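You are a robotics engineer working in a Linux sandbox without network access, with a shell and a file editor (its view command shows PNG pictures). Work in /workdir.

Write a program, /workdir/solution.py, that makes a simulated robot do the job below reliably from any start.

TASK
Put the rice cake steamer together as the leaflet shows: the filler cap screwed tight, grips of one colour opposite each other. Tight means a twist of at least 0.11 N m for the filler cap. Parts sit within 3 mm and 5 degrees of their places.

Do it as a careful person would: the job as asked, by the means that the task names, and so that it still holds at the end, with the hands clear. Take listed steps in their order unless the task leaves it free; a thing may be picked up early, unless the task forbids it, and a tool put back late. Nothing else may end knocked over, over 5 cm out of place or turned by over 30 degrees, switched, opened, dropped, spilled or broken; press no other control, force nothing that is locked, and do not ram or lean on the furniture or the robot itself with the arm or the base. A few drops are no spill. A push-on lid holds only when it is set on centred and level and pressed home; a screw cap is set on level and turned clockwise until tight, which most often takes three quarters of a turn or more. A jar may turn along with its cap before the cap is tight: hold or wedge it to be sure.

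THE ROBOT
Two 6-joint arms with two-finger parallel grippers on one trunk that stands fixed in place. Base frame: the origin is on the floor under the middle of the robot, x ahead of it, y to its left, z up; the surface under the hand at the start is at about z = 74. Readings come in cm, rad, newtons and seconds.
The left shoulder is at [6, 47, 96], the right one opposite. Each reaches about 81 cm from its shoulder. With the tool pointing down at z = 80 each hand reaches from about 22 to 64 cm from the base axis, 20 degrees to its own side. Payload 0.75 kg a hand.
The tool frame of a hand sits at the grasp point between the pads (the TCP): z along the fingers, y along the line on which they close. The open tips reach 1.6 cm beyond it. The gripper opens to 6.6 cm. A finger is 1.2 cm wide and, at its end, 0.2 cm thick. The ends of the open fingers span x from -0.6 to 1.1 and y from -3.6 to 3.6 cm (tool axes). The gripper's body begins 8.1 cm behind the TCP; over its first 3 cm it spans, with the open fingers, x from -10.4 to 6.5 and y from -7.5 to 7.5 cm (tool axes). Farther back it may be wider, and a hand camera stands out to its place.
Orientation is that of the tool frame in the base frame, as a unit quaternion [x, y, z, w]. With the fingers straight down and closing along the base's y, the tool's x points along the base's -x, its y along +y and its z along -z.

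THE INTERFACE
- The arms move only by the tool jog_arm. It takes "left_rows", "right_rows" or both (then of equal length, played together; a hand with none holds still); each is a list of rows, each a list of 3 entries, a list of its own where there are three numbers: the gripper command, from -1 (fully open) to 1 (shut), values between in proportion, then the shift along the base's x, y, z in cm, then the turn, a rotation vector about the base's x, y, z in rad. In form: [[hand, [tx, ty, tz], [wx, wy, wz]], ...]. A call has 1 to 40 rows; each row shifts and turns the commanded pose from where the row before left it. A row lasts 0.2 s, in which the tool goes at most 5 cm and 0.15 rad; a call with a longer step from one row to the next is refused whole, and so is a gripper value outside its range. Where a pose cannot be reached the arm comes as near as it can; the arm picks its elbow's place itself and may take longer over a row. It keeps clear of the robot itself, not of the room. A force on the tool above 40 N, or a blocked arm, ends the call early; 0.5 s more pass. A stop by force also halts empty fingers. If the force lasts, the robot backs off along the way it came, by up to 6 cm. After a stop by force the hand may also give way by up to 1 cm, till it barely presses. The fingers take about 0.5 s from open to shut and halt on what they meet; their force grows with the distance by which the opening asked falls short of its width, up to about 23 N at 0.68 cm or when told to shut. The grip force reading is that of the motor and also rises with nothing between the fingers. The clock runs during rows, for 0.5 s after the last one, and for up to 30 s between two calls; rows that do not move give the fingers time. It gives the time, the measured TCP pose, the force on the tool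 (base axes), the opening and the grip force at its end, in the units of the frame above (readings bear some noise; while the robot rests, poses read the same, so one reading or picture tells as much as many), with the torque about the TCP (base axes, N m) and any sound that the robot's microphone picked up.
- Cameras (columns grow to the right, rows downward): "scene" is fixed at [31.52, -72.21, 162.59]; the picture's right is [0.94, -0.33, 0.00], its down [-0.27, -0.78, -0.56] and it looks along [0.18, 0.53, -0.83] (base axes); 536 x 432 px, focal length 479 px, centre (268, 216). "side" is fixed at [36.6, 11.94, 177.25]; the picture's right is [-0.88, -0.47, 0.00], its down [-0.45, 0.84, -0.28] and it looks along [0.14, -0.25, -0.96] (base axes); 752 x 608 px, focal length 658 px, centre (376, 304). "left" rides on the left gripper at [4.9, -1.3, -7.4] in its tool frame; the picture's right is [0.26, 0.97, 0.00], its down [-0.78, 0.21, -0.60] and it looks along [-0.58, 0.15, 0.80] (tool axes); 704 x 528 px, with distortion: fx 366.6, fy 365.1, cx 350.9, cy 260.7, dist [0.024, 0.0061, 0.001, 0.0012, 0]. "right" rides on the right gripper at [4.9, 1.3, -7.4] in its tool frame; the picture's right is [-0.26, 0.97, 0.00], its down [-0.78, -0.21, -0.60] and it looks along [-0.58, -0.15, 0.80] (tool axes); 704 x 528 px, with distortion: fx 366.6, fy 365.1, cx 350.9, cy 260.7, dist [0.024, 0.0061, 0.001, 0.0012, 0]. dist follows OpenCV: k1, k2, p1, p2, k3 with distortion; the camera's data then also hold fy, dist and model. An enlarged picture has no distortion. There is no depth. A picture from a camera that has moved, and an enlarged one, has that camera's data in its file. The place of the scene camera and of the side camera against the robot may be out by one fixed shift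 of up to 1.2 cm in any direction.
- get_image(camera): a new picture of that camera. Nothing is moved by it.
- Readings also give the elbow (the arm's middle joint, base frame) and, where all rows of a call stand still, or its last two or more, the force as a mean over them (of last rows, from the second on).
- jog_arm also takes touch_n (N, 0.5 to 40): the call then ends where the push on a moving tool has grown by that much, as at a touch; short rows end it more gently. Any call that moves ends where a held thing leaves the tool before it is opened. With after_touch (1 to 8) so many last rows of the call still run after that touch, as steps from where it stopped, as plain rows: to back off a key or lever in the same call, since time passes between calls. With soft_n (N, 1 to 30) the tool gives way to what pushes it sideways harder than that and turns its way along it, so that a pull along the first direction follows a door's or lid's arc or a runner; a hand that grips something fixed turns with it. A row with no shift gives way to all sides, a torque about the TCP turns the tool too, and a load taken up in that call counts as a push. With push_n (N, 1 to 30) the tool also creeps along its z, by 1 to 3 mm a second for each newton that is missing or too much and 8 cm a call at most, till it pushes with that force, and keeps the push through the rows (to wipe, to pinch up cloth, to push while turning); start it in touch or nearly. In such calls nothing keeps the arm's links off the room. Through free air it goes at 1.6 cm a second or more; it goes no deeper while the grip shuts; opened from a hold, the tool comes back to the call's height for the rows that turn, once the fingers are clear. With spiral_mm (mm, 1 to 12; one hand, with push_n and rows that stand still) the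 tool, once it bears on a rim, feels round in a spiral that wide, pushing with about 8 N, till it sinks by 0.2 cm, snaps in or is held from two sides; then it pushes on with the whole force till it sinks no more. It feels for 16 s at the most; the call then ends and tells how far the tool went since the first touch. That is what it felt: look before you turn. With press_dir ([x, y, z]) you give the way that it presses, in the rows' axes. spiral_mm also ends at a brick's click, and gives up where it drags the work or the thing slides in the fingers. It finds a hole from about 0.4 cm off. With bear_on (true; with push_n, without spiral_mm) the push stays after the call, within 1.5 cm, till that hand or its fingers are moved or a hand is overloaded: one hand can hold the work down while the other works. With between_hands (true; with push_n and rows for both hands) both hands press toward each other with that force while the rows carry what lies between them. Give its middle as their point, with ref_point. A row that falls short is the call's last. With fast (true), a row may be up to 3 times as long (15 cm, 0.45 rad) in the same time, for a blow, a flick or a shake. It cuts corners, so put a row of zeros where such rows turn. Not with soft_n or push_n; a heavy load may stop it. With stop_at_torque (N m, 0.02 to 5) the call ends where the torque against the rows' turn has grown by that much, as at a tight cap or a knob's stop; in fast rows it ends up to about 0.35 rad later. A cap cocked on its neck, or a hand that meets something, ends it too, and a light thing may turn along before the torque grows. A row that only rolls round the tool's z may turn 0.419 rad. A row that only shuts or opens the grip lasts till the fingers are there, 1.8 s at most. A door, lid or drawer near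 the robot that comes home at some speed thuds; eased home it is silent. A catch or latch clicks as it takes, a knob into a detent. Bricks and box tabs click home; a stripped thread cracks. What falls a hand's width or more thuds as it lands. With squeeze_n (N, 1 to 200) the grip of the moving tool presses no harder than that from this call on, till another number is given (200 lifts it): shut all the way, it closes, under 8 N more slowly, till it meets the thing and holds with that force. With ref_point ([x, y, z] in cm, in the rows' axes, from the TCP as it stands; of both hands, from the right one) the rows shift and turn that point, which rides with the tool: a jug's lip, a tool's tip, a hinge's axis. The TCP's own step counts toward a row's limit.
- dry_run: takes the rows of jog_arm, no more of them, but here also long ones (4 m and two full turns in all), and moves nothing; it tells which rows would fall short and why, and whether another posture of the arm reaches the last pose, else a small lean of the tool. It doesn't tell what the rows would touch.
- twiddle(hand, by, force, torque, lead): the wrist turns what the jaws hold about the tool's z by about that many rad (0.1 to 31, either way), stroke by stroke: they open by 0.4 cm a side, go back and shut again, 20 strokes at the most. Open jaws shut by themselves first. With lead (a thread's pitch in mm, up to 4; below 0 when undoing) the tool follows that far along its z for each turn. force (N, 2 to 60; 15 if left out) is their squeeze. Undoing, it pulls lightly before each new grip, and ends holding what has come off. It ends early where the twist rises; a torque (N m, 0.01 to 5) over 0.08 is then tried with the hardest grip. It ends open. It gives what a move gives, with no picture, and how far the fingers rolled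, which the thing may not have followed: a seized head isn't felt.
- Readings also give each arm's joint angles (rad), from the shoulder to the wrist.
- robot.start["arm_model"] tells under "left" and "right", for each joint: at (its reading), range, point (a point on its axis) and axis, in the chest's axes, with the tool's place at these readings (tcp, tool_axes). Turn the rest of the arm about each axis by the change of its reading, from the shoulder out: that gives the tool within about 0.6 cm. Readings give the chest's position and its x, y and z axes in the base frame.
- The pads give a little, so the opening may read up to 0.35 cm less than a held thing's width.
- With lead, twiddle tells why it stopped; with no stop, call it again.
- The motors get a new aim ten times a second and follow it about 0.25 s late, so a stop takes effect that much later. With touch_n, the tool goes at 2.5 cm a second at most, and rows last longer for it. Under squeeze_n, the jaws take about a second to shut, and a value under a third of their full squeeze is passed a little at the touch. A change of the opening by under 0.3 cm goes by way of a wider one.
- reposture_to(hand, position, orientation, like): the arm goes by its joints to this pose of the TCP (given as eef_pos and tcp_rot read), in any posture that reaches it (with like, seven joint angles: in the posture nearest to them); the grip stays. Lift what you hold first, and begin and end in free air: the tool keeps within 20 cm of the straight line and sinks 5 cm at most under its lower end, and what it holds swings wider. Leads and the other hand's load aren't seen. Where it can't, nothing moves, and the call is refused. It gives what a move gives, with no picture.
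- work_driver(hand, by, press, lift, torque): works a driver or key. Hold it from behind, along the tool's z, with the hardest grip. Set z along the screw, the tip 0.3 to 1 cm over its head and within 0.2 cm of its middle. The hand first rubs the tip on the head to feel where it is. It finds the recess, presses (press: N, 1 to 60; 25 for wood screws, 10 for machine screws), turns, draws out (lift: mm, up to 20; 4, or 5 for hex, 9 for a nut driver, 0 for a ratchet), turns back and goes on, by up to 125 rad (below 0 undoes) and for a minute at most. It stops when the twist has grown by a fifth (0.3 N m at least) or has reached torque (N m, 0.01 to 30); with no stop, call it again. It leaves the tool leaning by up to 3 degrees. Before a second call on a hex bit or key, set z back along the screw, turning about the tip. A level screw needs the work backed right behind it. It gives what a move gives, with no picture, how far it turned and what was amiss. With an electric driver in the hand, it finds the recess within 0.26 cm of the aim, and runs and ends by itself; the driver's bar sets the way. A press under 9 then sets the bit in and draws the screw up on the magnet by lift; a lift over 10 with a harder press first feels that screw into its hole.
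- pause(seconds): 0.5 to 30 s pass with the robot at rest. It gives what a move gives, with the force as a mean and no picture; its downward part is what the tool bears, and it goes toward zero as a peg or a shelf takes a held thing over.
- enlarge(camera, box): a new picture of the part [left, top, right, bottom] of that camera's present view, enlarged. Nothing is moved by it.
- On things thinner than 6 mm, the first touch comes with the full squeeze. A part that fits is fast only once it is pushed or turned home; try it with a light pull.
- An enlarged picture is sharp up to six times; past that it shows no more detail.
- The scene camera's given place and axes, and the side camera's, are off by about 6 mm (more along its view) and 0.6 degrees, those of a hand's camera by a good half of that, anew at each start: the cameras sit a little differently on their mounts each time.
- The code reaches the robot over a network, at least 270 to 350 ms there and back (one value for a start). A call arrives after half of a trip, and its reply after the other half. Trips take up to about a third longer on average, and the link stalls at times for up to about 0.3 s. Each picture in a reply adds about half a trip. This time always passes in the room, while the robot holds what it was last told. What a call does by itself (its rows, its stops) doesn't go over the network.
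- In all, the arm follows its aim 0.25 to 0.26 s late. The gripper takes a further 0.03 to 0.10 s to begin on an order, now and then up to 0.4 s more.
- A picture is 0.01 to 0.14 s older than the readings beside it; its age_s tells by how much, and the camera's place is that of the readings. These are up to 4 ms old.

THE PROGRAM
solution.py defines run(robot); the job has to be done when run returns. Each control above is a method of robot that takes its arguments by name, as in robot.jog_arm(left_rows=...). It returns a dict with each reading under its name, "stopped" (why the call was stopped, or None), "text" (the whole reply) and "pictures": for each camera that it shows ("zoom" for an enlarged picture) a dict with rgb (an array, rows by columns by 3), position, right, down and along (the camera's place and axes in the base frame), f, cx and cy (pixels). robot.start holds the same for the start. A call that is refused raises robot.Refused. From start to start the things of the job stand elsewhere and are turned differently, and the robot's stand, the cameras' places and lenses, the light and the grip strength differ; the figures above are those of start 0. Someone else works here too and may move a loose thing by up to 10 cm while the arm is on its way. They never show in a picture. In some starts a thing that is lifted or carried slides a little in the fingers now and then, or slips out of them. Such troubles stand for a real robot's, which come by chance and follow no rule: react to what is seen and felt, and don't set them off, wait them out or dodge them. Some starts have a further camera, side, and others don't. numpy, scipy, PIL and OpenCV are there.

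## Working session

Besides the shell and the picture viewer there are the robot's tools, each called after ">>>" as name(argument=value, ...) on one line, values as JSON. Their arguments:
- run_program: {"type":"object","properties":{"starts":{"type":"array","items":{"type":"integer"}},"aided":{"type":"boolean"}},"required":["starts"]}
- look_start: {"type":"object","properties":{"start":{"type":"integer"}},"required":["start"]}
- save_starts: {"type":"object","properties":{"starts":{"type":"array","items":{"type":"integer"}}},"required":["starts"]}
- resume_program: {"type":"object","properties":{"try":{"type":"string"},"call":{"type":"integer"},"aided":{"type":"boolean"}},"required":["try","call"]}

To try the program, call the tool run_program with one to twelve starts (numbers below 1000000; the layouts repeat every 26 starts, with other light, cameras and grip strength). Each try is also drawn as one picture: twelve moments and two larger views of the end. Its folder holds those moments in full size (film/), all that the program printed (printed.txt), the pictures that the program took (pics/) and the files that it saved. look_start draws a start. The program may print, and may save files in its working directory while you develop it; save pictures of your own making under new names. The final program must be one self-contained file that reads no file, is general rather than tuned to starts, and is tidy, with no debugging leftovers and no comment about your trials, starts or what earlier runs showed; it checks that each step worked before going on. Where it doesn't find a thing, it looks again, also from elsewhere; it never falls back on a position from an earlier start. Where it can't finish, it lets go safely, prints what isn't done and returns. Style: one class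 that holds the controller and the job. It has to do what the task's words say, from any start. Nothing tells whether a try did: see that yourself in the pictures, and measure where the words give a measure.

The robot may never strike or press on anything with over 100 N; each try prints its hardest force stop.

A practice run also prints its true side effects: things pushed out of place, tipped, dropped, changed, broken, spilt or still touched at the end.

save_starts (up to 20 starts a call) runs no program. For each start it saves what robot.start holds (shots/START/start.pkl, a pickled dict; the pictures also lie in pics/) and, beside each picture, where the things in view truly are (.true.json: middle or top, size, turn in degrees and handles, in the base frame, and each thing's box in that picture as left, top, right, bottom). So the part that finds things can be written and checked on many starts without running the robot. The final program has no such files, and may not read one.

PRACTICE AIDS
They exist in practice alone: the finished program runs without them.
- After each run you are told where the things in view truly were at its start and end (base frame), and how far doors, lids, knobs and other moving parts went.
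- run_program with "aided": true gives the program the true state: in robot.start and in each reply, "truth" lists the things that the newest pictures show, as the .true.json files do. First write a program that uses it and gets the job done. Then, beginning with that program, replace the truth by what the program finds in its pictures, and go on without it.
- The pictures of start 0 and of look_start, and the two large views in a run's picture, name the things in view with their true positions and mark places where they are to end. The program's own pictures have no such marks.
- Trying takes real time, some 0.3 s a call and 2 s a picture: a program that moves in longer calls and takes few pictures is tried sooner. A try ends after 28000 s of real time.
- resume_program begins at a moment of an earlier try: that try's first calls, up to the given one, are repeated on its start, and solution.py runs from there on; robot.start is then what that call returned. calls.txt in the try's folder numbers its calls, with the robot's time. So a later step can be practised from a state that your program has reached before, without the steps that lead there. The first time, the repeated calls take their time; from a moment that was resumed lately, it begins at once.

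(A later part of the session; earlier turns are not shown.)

```bash
cd /workdir; ls; ls src runs; wc -l src/*; cat src/a_head.py
```

```text
an1.py
an10.py
an11.py
an2.py
an3.py
an4.py
an5.py
an6.py
an7.py
an8.py
an9.py
base0.py
data.py
dims.py
dims2.py
dump.py
e1.py
e2.py
e3.py
e4.py
kin0.py
mont.py
pics
plan0.py
plan1.py
runs
shots
solution.py
src
start0
t1.py
tmp
v1.py
v2.py
v3.py
v4.py
vis0.py
vt.py
runs:
001_start0
003_start1
004_start2
005_start0
005_start3
005_start4
005_start5
006_start6
007_start6
008_start3
008_start6
008_start9
009_start6
009_start9
010_start3
010_start6
010_start9
011_start26
011_start27
011_start28
011_start30
011_start31
011_start33
011_start34
011_start36
011_start37
011_start38

src:
a_head.py
b_vision.py
c_ctrl.py
dev.py
k.py
x1.py
x2.py
x3.py
x4.py
  197 src/a_head.py
  255 src/b_vision.py
  244 src/c_ctrl.py
   69 src/dev.py
   43 src/k.py
   31 src/x1.py
   57 src/x2.py
   24 src/x3.py
   22 src/x4.py
  942 total
"""Assemble the rice cake steamer with two soft arms and their hand cameras.

Lengths are in cm, angles in rad. A thing's place is the middle of its foot.
"""
from types import SimpleNamespace as Record

import cv2
import numpy as np
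from numpy.linalg import norm
from scipy import ndimage, optimize
from scipy.sparse.csgraph import dijkstra
from scipy.spatial import cKDTree
from scipy.spatial.transform import Rotation

TABLE = 74.0
UP = np.array([0.0, 0.0, 1.0])

# radius, height: the outline. width: what the fingers close on. tip: how high over the
# foot the fingertips stay. pad: how far beyond the TCP the part's axis crosses the pads.
SHAPES = {
    'pot': Record(radius=9.7, height=8.5, bore=9.2),
    'guard': Record(radius=9.1, height=2.6, width=1.76, tip=0.75, pad=0.8),
    'lid': Record(radius=9.8, height=5.8, width=2.4, tip=2.15, pad=1.1),
    'cap': Record(radius=1.75, height=1.9, width=3.5, tip=0.35, pad=0.8),
    'seal': Record(radius=1.9, height=1.2, width=3.8, tip=0.2, pad=1.1, bore=1.0),
    'tube': Record(radius=1.4, height=12.0, width=2.8, tip=9.4, pad=0.2, bore=1.0),
    'grip': Record(radius=1.85, height=5.5, width=3.7, tip=3.3, pad=0.4, bore=1.45),
    'nozzle': Record(radius=0.9, height=4.47, bore=0.6),
    'neck': Record(radius=1.2, height=1.74, bore=0.935),
}
LEDGE, GUARD_PLATE = 4.5, 0.42
SPIGOT, LID_PLATE, FLANGE_TOP, NECK_TOP = 1.0, 1.33, 2.0, 3.07
NOZZLE_CIRCLE, NOZZLE_RADIUS, FLANGE_RADIUS, NECK_BORE = 5.8, 0.9, 1.7, 0.935
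GUARD_DOTS, DOT_RADIUS = ((2.8, 8), (5.0, 16), (7.2, 24)), 0.17
RACK_BOARD = 1.2

JOINTS = [0, 1, 3, 4, 5, 6]
WRIST_TO_TOOL = np.array([[0.0, 0.0, 1.0], [0.0, 1.0, 0.0], [-1.0, 0.0, 0.0]])
FULL_OPENING, FINGER_END = 6.6, 1.6
STRETCH = 59.6  # greatest distance from shoulder to wrist that is asked for


# ---------------------------------------------------------------- geometry

def rot(vector):
    return cv2.Rodrigues(np.asarray(vector, float))[0]


def rotvec(matrix):
    return Rotation.from_matrix(matrix).as_rotvec()


def turn(axis, angle):
    """Rotation about the x (0), y (1) or z (2) axis."""
    c, s = np.cos(angle), np.sin(angle)
    return np.array([[[1, 0, 0], [0, c, -s], [0, s, c]],
                     [[c, 0, s], [0, 1, 0], [-s, 0, c]],
                     [[c, -s, 0], [s, c, 0], [0, 0, 1]]][axis])


def orient(azimuth, tilt=0.0):
    """Tool axes with the fingers down, leaning out by tilt toward azimuth; the jaws close level."""
    return turn(2, azimuth) @ turn(1, np.pi / 2 - tilt) @ WRIST_TO_TOOL


def bearing(vector):
    return np.arctan2(vector[1], vector[0])


def heading(angle):
    return np.stack([np.cos(angle), np.sin(angle), np.zeros_like(angle)], -1)


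def ring(radius, z, count, phase=0.0):
    return radius * heading(phase + np.arange(count) * 2 * np.pi / count) + z * UP


def apart(a, b):
    """Level distance."""
    return norm((np.asarray(a) - b)[..., :2], axis=-1)


def off_segment(point, a, b):
    """Level distance of a point from the segments a-b."""
    way, to = (b - a)[..., :2], (point - a)[..., :2]
    share = np.clip((way * to).sum(-1) / ((way * way).sum(-1) + 1e-9), 0, 1)
    return norm(to - share[..., None] * way, axis=-1)


def nozzles(lid):
    """Where the four nozzles stand on the lid's plate."""
    return lid.p + ring(NOZZLE_CIRCLE, LID_PLATE, 4, lid.yaw)


# ---------------------------------------------------------------- the arm

def make_arm(name, model, chest):
    """Link lengths from the arm model; a mirrored arm's joints are given the usual signs."""
    side = np.sign(model['axis'][0][2])
    sign = np.array([side, 1, 1, side, 1, side])
    point, at = np.array(model['point']) + chest, np.array(model['at'])[JOINTS] * sign
    shoulder, elbow, wrist = point[1], point[3], point[5]
    upper = elbow - shoulder
    return Record(
        name=name, shoulder=shoulder, upper=norm(upper), fore=norm(wrist - elbow),
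        hand=norm(np.array(model['tcp']) + chest - wrist),
        rise=np.arctan2(upper[2], upper @ heading(at[0])) + at[1],
        limits=np.array(model['range'])[JOINTS])


def elbow_of(arm, q):
    rise = arm.rise - q[1]
    return arm.shoulder + arm.upper * (np.cos(rise) * heading(q[0]) + np.sin(rise) * UP)


def forward(arm, q):
    fore = turn(2, q[0]) @ turn(1, q[1] + q[2] - np.pi / 2)
    R = fore @ turn(0, q[3]) @ turn(1, q[4]) @ turn(0, q[5]) @ WRIST_TO_TOOL
    return elbow_of(arm, q) + arm.fore * fore[:, 0] + arm.hand * R[:, 2], R


def inverse(arm, p, R):
    """Joint angles with the elbow up; a wrist out of reach is drawn in."""
    w = p - arm.hand * R[:, 2] - arm.shoulder
    d = min(norm(w), arm.upper + arm.fore - 0.02)
    pitch = np.arctan2(w[2], np.hypot(w[0], w[1]))
    upper = pitch + np.arccos((d * d + arm.upper ** 2 - arm.fore ** 2) / (2 * d * arm.upper))
    fore = pitch - np.arccos((d * d + arm.fore ** 2 - arm.upper ** 2) / (2 * d * arm.fore))
    M = (turn(2, bearing(w)) @ turn(1, -fore)).T @ R @ WRIST_TO_TOOL.T
    return np.array([bearing(w), arm.rise - upper, np.pi / 2 - fore - arm.rise + upper,
                     np.arctan2(M[1, 0], -M[2, 0]), np.arccos(np.clip(M[0, 0], -1, 1)),
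                     np.arctan2(M[0, 1], M[0, 2])])


def stretch(arm, p, R):
    return norm(p - arm.hand * R[:, 2] - arm.shoulder)


def within_reach(arm, p, R):
    """The same TCP place, drawn in toward the shoulder if the wrist cannot get there."""
    w = p - arm.hand * R[:, 2] - arm.shoulder
    out = np.hypot(w[0], w[1]) - np.sqrt(STRETCH ** 2 - w[2] ** 2)
    return p - max(out, 0.0) * heading(bearing(w))


def droop(arm, q):
    """Per joint, how far it hangs off its aim, and the half-width of its friction band."""
    p, R = forward(arm, q)
    out = [(at - arm.shoulder) @ heading(q[0]) for at in (elbow_of(arm, q), p - arm.hand * R[:, 2], p)]
    load = 0.094 * out[0] + 0.092 * out[1] + 0.035 * out[2]
    sag = np.array([0, 0.0036 * load, 0.003, 0, 0, 0])
    band = np.array([0.0025, 0.0095 + 0.00145 * load, 0.008, 0.0025, 0.0037, 0.004])
    return sag, band * arm.friction


def hand_outline(opening):
    """Points on the fingers, the gripper's body and its cameras, in the tool frame."""
    points = []
    for back in np.arange(0.0, 9.8, 1.2):
        for side in (-1, 1):
            for x in (-0.55 - 0.04 * back, 0.55 + 0.24 * back):
                for y in (0.0, 0.25 + 0.2 * back, 0.25 + 0.4 * back):
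                    points.append((x, side * (opening / 2 + y), FINGER_END - back))
    for z, wide in ((-8.1, 5.5), (-11.1, 5.5), (-15.0, 3.0), (-20.0, 3.0)):
        points += [(x, y, z) for x in (-3.0, -1.0, 1.0, 3.0) for y in np.linspace(-wide, wide, 7)]
    points += [(x, y, z) for x in np.linspace(-10.4, -4.5, 4) for y in (-2.4, 0, 2.4) for z in (-8.1, -12)]
    points += [(x, y, z) for x in (3.8, 5.2, 6.5) for y in (-2.6, -1, 1, 2.6) for z in (-7.2, -10.5)]
    return np.array(points)


def gaps(points, solids):
    """Least distance of the points from each upright hollow cylinder (x, y, bore, radius, top)."""
    d = np.hypot(points[:, :1] - solids[:, 0], points[:, 1:2] - solids[:, 1])
    beside, above = np.maximum(d - solids[:, 3], solids[:, 2] - d), points[:, 2:] - solids[:, 4]
    return np.where((beside > 0) & (above > 0), np.hypot(beside, above), np.maximum(beside, above)).min(0)


def solids_of(thing):
    x, y, z = thing.p
    shape = SHAPES[thing.kind]
    if thing.kind == 'pot':
        return [(x, y, shape.bore, shape.radius, z + shape.height)]
    if thing.kind == 'guard':
        return [(x, y, -9, shape.radius, z + GUARD_PLATE), (x, y, -9, shape.width / 2, z + shape.height)]
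    if thing.kind == 'lid':
        return [(x, y, -9, shape.radius, z + LID_PLATE), (x, y, -9, shape.width / 2, z + NECK_TOP)] + [
            (n[0], n[1], -9, NOZZLE_RADIUS, z + shape.height) for n in nozzles(thing)]
    return [(x, y, -9, shape.radius, z + shape.height)]


def underside(kind):
    """Points on a carried thing that may meet something, about its foot."""
    radius = SHAPES[kind].radius
    if radius > 5:
        return np.vstack([ring(r, 0, int(4 * r)) for r in (radius, 0.7 * radius, 0.35 * radius)])
    return np.vstack([ring(radius, z, 8) for z in (0, SHAPES[kind].height / 2)])
```

```bash
cd /workdir; cat src/b_vision.py; cat data.py vt.py v4.py
```

```text
# ---------------------------------------------------------------- seeing

def ramp(value, low, high):
    return np.clip((value - low) / (high - low), 0, 1)


# Each cue is a function of log(red/green), log(blue/green) and log brightness, with the
# table's colour taken as grey. It falls by 1 or more across a clear edge of its kind.
CUES = {
    'red': lambda u, v, light: ramp(u - np.maximum(v, 0), 0.3, 0.6),
    'green': lambda u, v, light: ramp(-u, 0.25, 0.5),
    'purple': lambda u, v, light: ramp(v, 0.4, 0.7),
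    'yellow': lambda u, v, light: ramp(v, -0.1, -0.3) * ramp(abs(u + 0.03), 0.2, 0.12),
    'brass': lambda u, v, light: ramp(v, -0.05, -0.3),
    'metal': lambda u, v, light: ramp(v - u, 0.04, 0.18) * ramp(abs(u + v), 0.35, 0.2),
    'dark': lambda u, v, light: -light / 0.55,
    'bright': lambda u, v, light: light / 0.25,
}


def cue(name, colour):
    red, green, blue = np.moveaxis(np.log(colour[..., :3] + 8), -1, 0)
    return CUES[name](red - green, blue - green, (red + green + blue) / 3)


def marks_of(thing, detail=True):
    """What shows of a thing, as (cue, radius, low, high, centres) in its own frame.

    A mark is the outline of a cylinder, of a hole (radius below 0) or of a flat disc.
    """
    shape, middle = SHAPES[thing.kind], np.zeros((1, 3))
    radius, top = shape.radius, shape.height
    if thing.kind == 'pot':
        marks = [('bright', radius, top, top), ('dark', shape.bore, top, top), ('metal', radius, top, top)]
    elif thing.kind == 'guard':
        marks = [('metal', radius, GUARD_PLATE, GUARD_PLATE), ('dark', shape.width / 2, GUARD_PLATE, top)]
        if detail:
            dots = np.vstack([ring(r, 0, count) for r, count in GUARD_DOTS])
            marks.append(('dark', DOT_RADIUS, GUARD_PLATE, GUARD_PLATE, dots))
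    elif thing.kind == 'lid':
        marks = [('metal', radius, LID_PLATE, LID_PLATE)]
        if not thing.capped:
            marks += [('dark', NECK_BORE, NECK_TOP, NECK_TOP), ('brass', FLANGE_RADIUS, LID_PLATE, FLANGE_TOP)]
        if detail:
            marks.append(('dark', SHAPES['nozzle'].bore, top, top, ring(NOZZLE_CIRCLE, 0, 4)))
    elif thing.kind in ('nozzle', 'neck'):
        marks = [('dark', shape.bore, top, top)]
    elif thing.kind == 'cap':
        marks = [('red', radius, 0, top)]
    elif thing.kind == 'seal':
        marks = [('dark', radius, 0, top), ('dark', -shape.bore, 0, top)]
    elif thing.kind == 'tube':
        marks = [('dark', shape.bore, top, top), ('yellow', radius, 0, top), ('bright', radius, top, top)]
    else:
        marks = [(thing.colour, radius, 0, top), ('dark', shape.bore, top, top)]
    return [(*mark, middle)[:5] for mark in marks]


def contour(mark, eye, density):
    """Samples of a mark as seen from each eye (thing's frame): point, outward, along, shows."""
    _, radius, low, high, centres = mark
    sign, radius = np.sign(radius), abs(radius)
    count = int(np.clip(density * np.sqrt(radius), 4, 4 * density))
    out = np.tile(ring(1.0, 0, count, 0.1), (len(centres), 1))
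    rim = np.repeat(centres, count, 0) + radius * out
    sight = eye[:, None] - rim
    facing = sign * (sight * out).sum(-1) > 0
    if low == high:
        parts = [(rim + high * UP, out, np.cross(UP, out), sight[..., 2] > high + 0.15 * norm(sight, axis=-1))]
    else:
        parts = []
        for z, other, way in ((high, low, 1), (low, high, -1)):
            shows = facing != (way * (sight[..., 2] - z) > 0)
            if sign < 0:
                through = rim + sight * ((other - z) / (sight[..., 2:] - z + 1e-6))
                shows &= apart(through, centres[0]) < radius
            parts.append((rim + z * UP, (sign * out + way * UP) / 2 ** 0.5, np.cross(UP, out), shows))
        if sign > 0 and high - low > radius:
            levels = np.linspace(low, high, int(density * np.sqrt(high - low) / 4) + 2)[1:-1]
            distance = np.hypot(eye[:, :1], eye[:, 1:2])
            spread = np.arccos(np.minimum(radius / (distance + 1e-6), 1)) * np.repeat([-1, 1], len(levels))
            side = heading(np.arctan2(eye[:, 1:2], eye[:, :1]) + spread)
            parts.append((radius * side + np.tile(levels, 2)[:, None] * UP, side, UP, distance + 0 * spread > radius))
    vectors = [np.concatenate([np.broadcast_to(part[k], part[3].shape + (3,)) for part in parts], 1)
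               for k in range(3)]
    return *vectors, np.concatenate([part[3] for part in parts], 1)


def project(view, points):
    x = (points - view.eye) @ view.axes
    depth = np.maximum(x[..., 2], 0.2)
    x, y = np.clip(x[..., 0] / depth, -3, 3), np.clip(x[..., 1] / depth, -3, 3)
    k1, k2, p1, p2, _ = view.dist
    r2 = x * x + y * y
    k = 1 + r2 * (k1 + k2 * np.minimum(r2, 2))
    return np.stack([x * k + 2 * p1 * x * y + p2 * (r2 + 2 * x * x),
                     y * k + 2 * p2 * x * y + p1 * (r2 + 2 * y * y)], -1) * view.focal + view.centre


def colours(view, pixels):
    """Balanced red, green and blue at rows of pixels, and last whether the view is clear there."""
    found = cv2.remap(view.image, pixels.astype(np.float32), None, cv2.INTER_LINEAR)
    return found * np.float32([*view.arm.balance, 1])


def cover(view, points, margin):
    """Marks the outline of a convex body, given in pixels, as not clear."""
    hull = cv2.convexHull(np.clip(points, -9000, 9000).astype(np.int32))
    hidden = cv2.fillConvexPoly(np.zeros(view.image.shape[:2], np.uint8), hull, 1)
    view.image[cv2.polylines(hidden, [hull], True, 1, 2 * margin) > 0, 3] = 0


def make_view(arm, picture, q, opening):
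    rgb = cv2.GaussianBlur(np.float32(picture['rgb']), (0, 0), 0.6)
    view = Record(
        arm=arm, q=q, image=np.dstack([rgb, np.ones(rgb.shape[:2], np.float32)]),
        focal=np.array([picture['f'], picture.get('fy', picture['f'])]),
        centre=np.array([picture['cx'], picture['cy']]) - 0.5, dist=picture.get('dist', np.zeros(5)))
    view.eye, view.axes = arm.mount
    for side in (-1, 1):
        tip, root = (project(view, np.array([(x, side * (opening / 2 + y), FINGER_END - back)
                                             for x in (-0.55, 0.55 + 0.3 * back) for y in (0, 0.25 + 0.5 * back)]))
                     for back in (0, 5))
        cover(view, np.vstack([tip, tip + 8 * (root - tip)]), 7)
    place_camera(view, *forward(arm, q + arm.offsets), arm.mount)
    return view


def place_camera(view, p, R, mount):
    view.eye, view.axes = p + R @ mount[0], R @ mount[1]


def blocked(points, eye, solids):
    """Which points an upright cylinder (x, y, bore, radius, top) hides from the eye."""
    hidden = np.zeros(points.shape[:-1], bool)
    sight = eye - points
    level = (sight[..., :2] ** 2).sum(-1) + 1e-9
    for x, y, bore, radius, top in solids:
        to = np.array([x, y]) - points[..., :2]
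        middle = (to * sight[..., :2]).sum(-1) / level
        half = middle ** 2 - ((to ** 2).sum(-1) - radius ** 2) / level
        enter, leave = middle - np.sqrt(abs(half)), middle + np.sqrt(abs(half))
        share = np.where(enter > 0, enter, leave if bore > 0 else 0)
        hidden |= (half > 0) & (leave > 0) & (share < 1) & (points[..., 2] + share * sight[..., 2] < top - 0.1)
    return hidden


def match(view, marks, places, axes, reach, density=12, solids=()):
    """For each pose of a thing, how well its marks fit the picture, and how much of them is in view.

    The picture is compared at reach inside and outside each edge.
    """
    axes = np.broadcast_to(axes, places.shape + (3,))
    eye = np.einsum('hi,hij->hj', view.eye - places, axes)
    total, seen, whole = np.zeros((3, len(places)))
    for mark in marks:
        point, out, _, shows = contour(mark, eye, density)
        step = min(reach, 0.6 * abs(mark[1]), 0.25 if mark[0] == 'bright' else reach)
        inner, outer = (places[:, None] + (point + way * step * out) @ axes.swapaxes(1, 2) for way in (-1, 1))
        inside, outside = colours(view, project(view, inner)), colours(view, project(view, outer))
        clear = shows & (inside[..., 3] + outside[..., 3] > 1.99) & ~blocked(outer, view.eye, solids)
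        weight = 1 / np.sqrt(shows.sum(1) + 1.0)
        total += weight * (clear * np.clip(cue(mark[0], inside) - cue(mark[0], outside), -0.3, 1)).sum(1)
        seen += weight * clear.sum(1)
        whole += weight * shows.sum(1)
    return total / (seen + 1e-6), seen / (whole + 1e-6)


def edges(view, marks, p, axes, span, solids=()):
    """Looks across each sample of the marks for its edge, up to span pixels off.

    Gives the samples (thing's frame), their normals and edge pixels, and which were found.
    """
    steps = np.arange(-span - 3, span + 3.1, 0.5)
    found = []
    for mark in marks:
        point, out, along, shows = (part[0] for part in contour(mark, ((view.eye - p) @ axes)[None], 30))
        point, out, along = point[shows], out[shows], along[shows]
        if not len(point):
            continue
        at, outward, ahead = (project(view, p + (point + 0.02 * way) @ axes.T) for way in (0, out, along))
        normal = (ahead - at)[:, ::-1] * [1, -1]
        normal *= (np.sign(((outward - at) * normal).sum(1)) / (norm(normal, axis=1) + 1e-9))[:, None]
        profile = colours(view, at[:, None] + steps[:, None] * normal[:, None])
        value, slope = cue(mark[0], profile), norm(profile[:, 2:, :3] - profile[:, :-2, :3], axis=-1)
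        fall = np.clip(value[:, :-8] - value[:, 8:], 0, 1)[:, 1:-1]
        peak = (slope[:, 4:-4] >= slope[:, 3:-5]) & (slope[:, 4:-4] > slope[:, 5:-3])
        merit = peak * (fall > 0.3) * fall * np.sqrt(slope[:, 4:-4]) / (1 + (steps[5:-5] / span) ** 2)
        rows, best = np.arange(len(at)), merit.argmax(1) + 4
        before, top, after = (slope[rows, best + k] for k in (-1, 0, 1))
        offset = steps[best + 1] + 0.25 * np.clip((after - before) / (2 * top - before - after + 1e-6), -1, 1)
        clear = (profile[:, len(steps) // 2 - 6:len(steps) // 2 + 7, 3].min(1) > 0.99)
        clear &= ~blocked(p + (point + 0.1 * out) @ axes.T, view.eye, solids)
        hit = (merit.max(1) > 0) & (profile[rows, best + 4, 3] > 0.99)
        found.append((point[clear], normal[clear], (at + offset[:, None] * normal)[clear], hit[clear]))
    return [np.concatenate(part) for part in zip(*found)] or [np.zeros((0, k)) for k in (3, 2, 2)] + [np.zeros(0, bool)]


def nudge(p, axes, change, frame, pivot):
    """Poses shifted by change[..., :3] and turned by change[..., 3:] about the pivot, in the frame's axes."""
    turned = Rotation.from_rotvec(change[..., 3:] @ frame.T).as_matrix()
    return pivot + turned @ (p - pivot) + change[..., :3] @ frame.T, turned @ axes


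def fit(view, marks, p, axes, spread, frame=np.eye(3), pivot=None, solids=(), spans=(6, 3, 2)):
    """Draws a pose onto the edges in the picture. spread: how far each shift and turn may go.

    The result has the pose, the share of the edges in view that agree, and their count.
    """
    pivot, free = p if pivot is None else pivot, np.flatnonzero(spread)
    scale, x = np.eye(6)[free] * spread, np.zeros(len(free))
    for span in spans:
        point, normal, pixel, hit = edges(view, marks, *nudge(p, axes, x @ scale, frame, pivot), span, solids)

        def misses(x):
            place, turned = nudge(p, axes, x @ scale, frame, pivot)
            return ((project(view, place + point @ turned.T) - pixel) * normal).sum(1)[hit]

        if hit.sum() < 8:
            return Record(p=p, axes=axes, share=0.0, count=0)
        for _ in range(4):
            miss = misses(x)
            slope = np.array([misses(x + 1e-3 * unit) - miss for unit in np.eye(len(x))]) / 1e-3
            weight = 1 / (1 + (miss / (0.25 * span)) ** 2)
            x = x - np.linalg.solve((slope * weight) @ slope.T + np.eye(len(x)), slope @ (weight * miss) + x)
    good = (abs(misses(x)) < 1.2).sum()
    place, turned = nudge(p, axes, x @ scale, frame, pivot)
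    return Record(p=place, axes=turned, share=good / len(hit), count=good)


def level_grid(low, high, step, z):
    x, y = np.meshgrid(np.arange(low[0], high[0], step), np.arange(low[1], high[1], step))
    return np.c_[x.ravel(), y.ravel(), np.full(x.size, z)]


def detect(view, thing, places, least=0.5):
    """Where among the places (a fine level grid) something like the thing stands upright, best first."""
    marks = marks_of(thing, detail=False)
    name, radius, _, top, centres = marks[0]
    kept = []
    for first in range(0, len(places), 20000):
        part = places[first:first + 20000]
        score, seen = match(view, [(name, radius, top, top, centres)], part, np.eye(3), 0.35, 3)
        kept.append(part[(score > 0.3) & (seen > 0.45)])
    places = np.vstack(kept)[:30000]
    if not len(places):
        return []
    score, seen = match(view, marks, places, np.eye(3), 0.3)
    score, found = score * ramp(seen, 0.2, 0.6), []
    while score.max() > least and len(found) < 8:
        found.append(Record(p=places[score.argmax()], score=score.max(), seen=seen[score.argmax()]))
        score[apart(places, found[-1].p) < 1.5 * SHAPES[thing.kind].radius] = 0
    return found
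import pickle,cv2,numpy as np
NAMES={'steamer pot':'pot','splash guard':'guard','steamer lid':'lid','filler cap':'cap','rubber seal':'seal','bamboo tube':'tube','woven grip':'grip'}
def load(d):
    D=pickle.load(open(f'runs/{d}/pics.pkl','rb'))
    for p in D['pics']: p['pic']['rgb']=cv2.imdecode(p['pic']['rgb'],1)
    return D
SUR=[f'011_start{s}' for s in (26,27,28,30,31,33,34,36,37,38)]
exec(open('src/a_head.py').read()+open('src/b_vision.py').read()); from data import *
import time,sys
np.set_printoptions(precision=2,suppress=True,linewidth=220)
def arms_of(D):
    A={k:Record(**v) for k,v in D['arms'].items()}
    for a in A.values(): a.balance=np.ones(3)
    return A
def balance(arm,views):
    G=level_grid((42,-45),(72,45),1.0,TABLE)[None]; arm.balance=np.ones(3)
    c=np.vstack([colours(v,project(v,G))[0] for v in views]); c=np.log(c[c[:,3]>.99,:3]+1)
    arm.balance=np.exp(np.median(c.mean(1,keepdims=True)-c,0))
def truths(p):
    return [Record(kind=NAMES[t['name']],c=np.array(t['centre']),p=np.r_[t['centre'][:2],t['foot_top_z'][0]],yaw=np.radians(t['yaw']),tilt=t['tilt']) for t in p['truth']]
KINDS=[Record(kind=k,colour=c,capped=False) for k,c in(('cap',0),('seal',0),('grip','green'),('grip','purple'),('tube',0),('pot',0),('guard',0),('lid',0))]
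def draw(im,view,marks,p,axes,col=(0,255,0)):
    for m in marks:
        P,_,_,s=contour(m,((view.eye-p)@axes)[None],30)
        for u in project(view,p+P[0][s[0]]@axes.T): cv2.circle(im,tuple(np.round(u).astype(int)),0,col,-1)
exec(open('vt.py').read())
d=sys.argv[1]; D=load(d); A=arms_of(D); S=[p for p in D['pics'] if p['tag']=='survey']
V=[make_view(A[p['hand']],p['pic'],p['q'],6.6) for p in S]
for a in A.values(): balance(a,[v for v in V if v.arm is a])
T={}
for p in S:
    for t in truths(p): T[(t.kind,*np.round(t.p[:2]))]=t
ims=[]
for i,(p,v) in enumerate(zip(S,V)):
    t0=time.time(); im=p['pic']['rgb'].copy(); im[v.image[...,3]<1]//=2; out=[]
    for k in KINDS:
        G=level_grid((26,-80),(84,66),.35 if k.kind not in('guard','lid') else .5,TABLE+1.2*(k.kind=='tube')); G=G[apart(G,v.eye)<62]
        for f in detect(v,k,G,.4):
            dd=min(apart(t.p,f.p) for t in T.values() if t.kind==k.kind); out.append(f'{k.kind[:2]}{f.score:.2f}/{dd:.0f}')
            draw(im,v,marks_of(k,False),f.p,np.eye(3),(0,255,255) if dd<5 else (255,0,255))
    print(i,'%.1fs'%(time.time()-t0),*out); ims.append(im)
cv2.imwrite('tmp/m1.png',cv2.resize(np.vstack([np.hstack([ims[j] for j in r]) for r in((0,1,2),(5,7,8),(10,11,17))]),None,fx=.9,fy=.9,interpolation=cv2.INTER_AREA)[...,::-1])
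```

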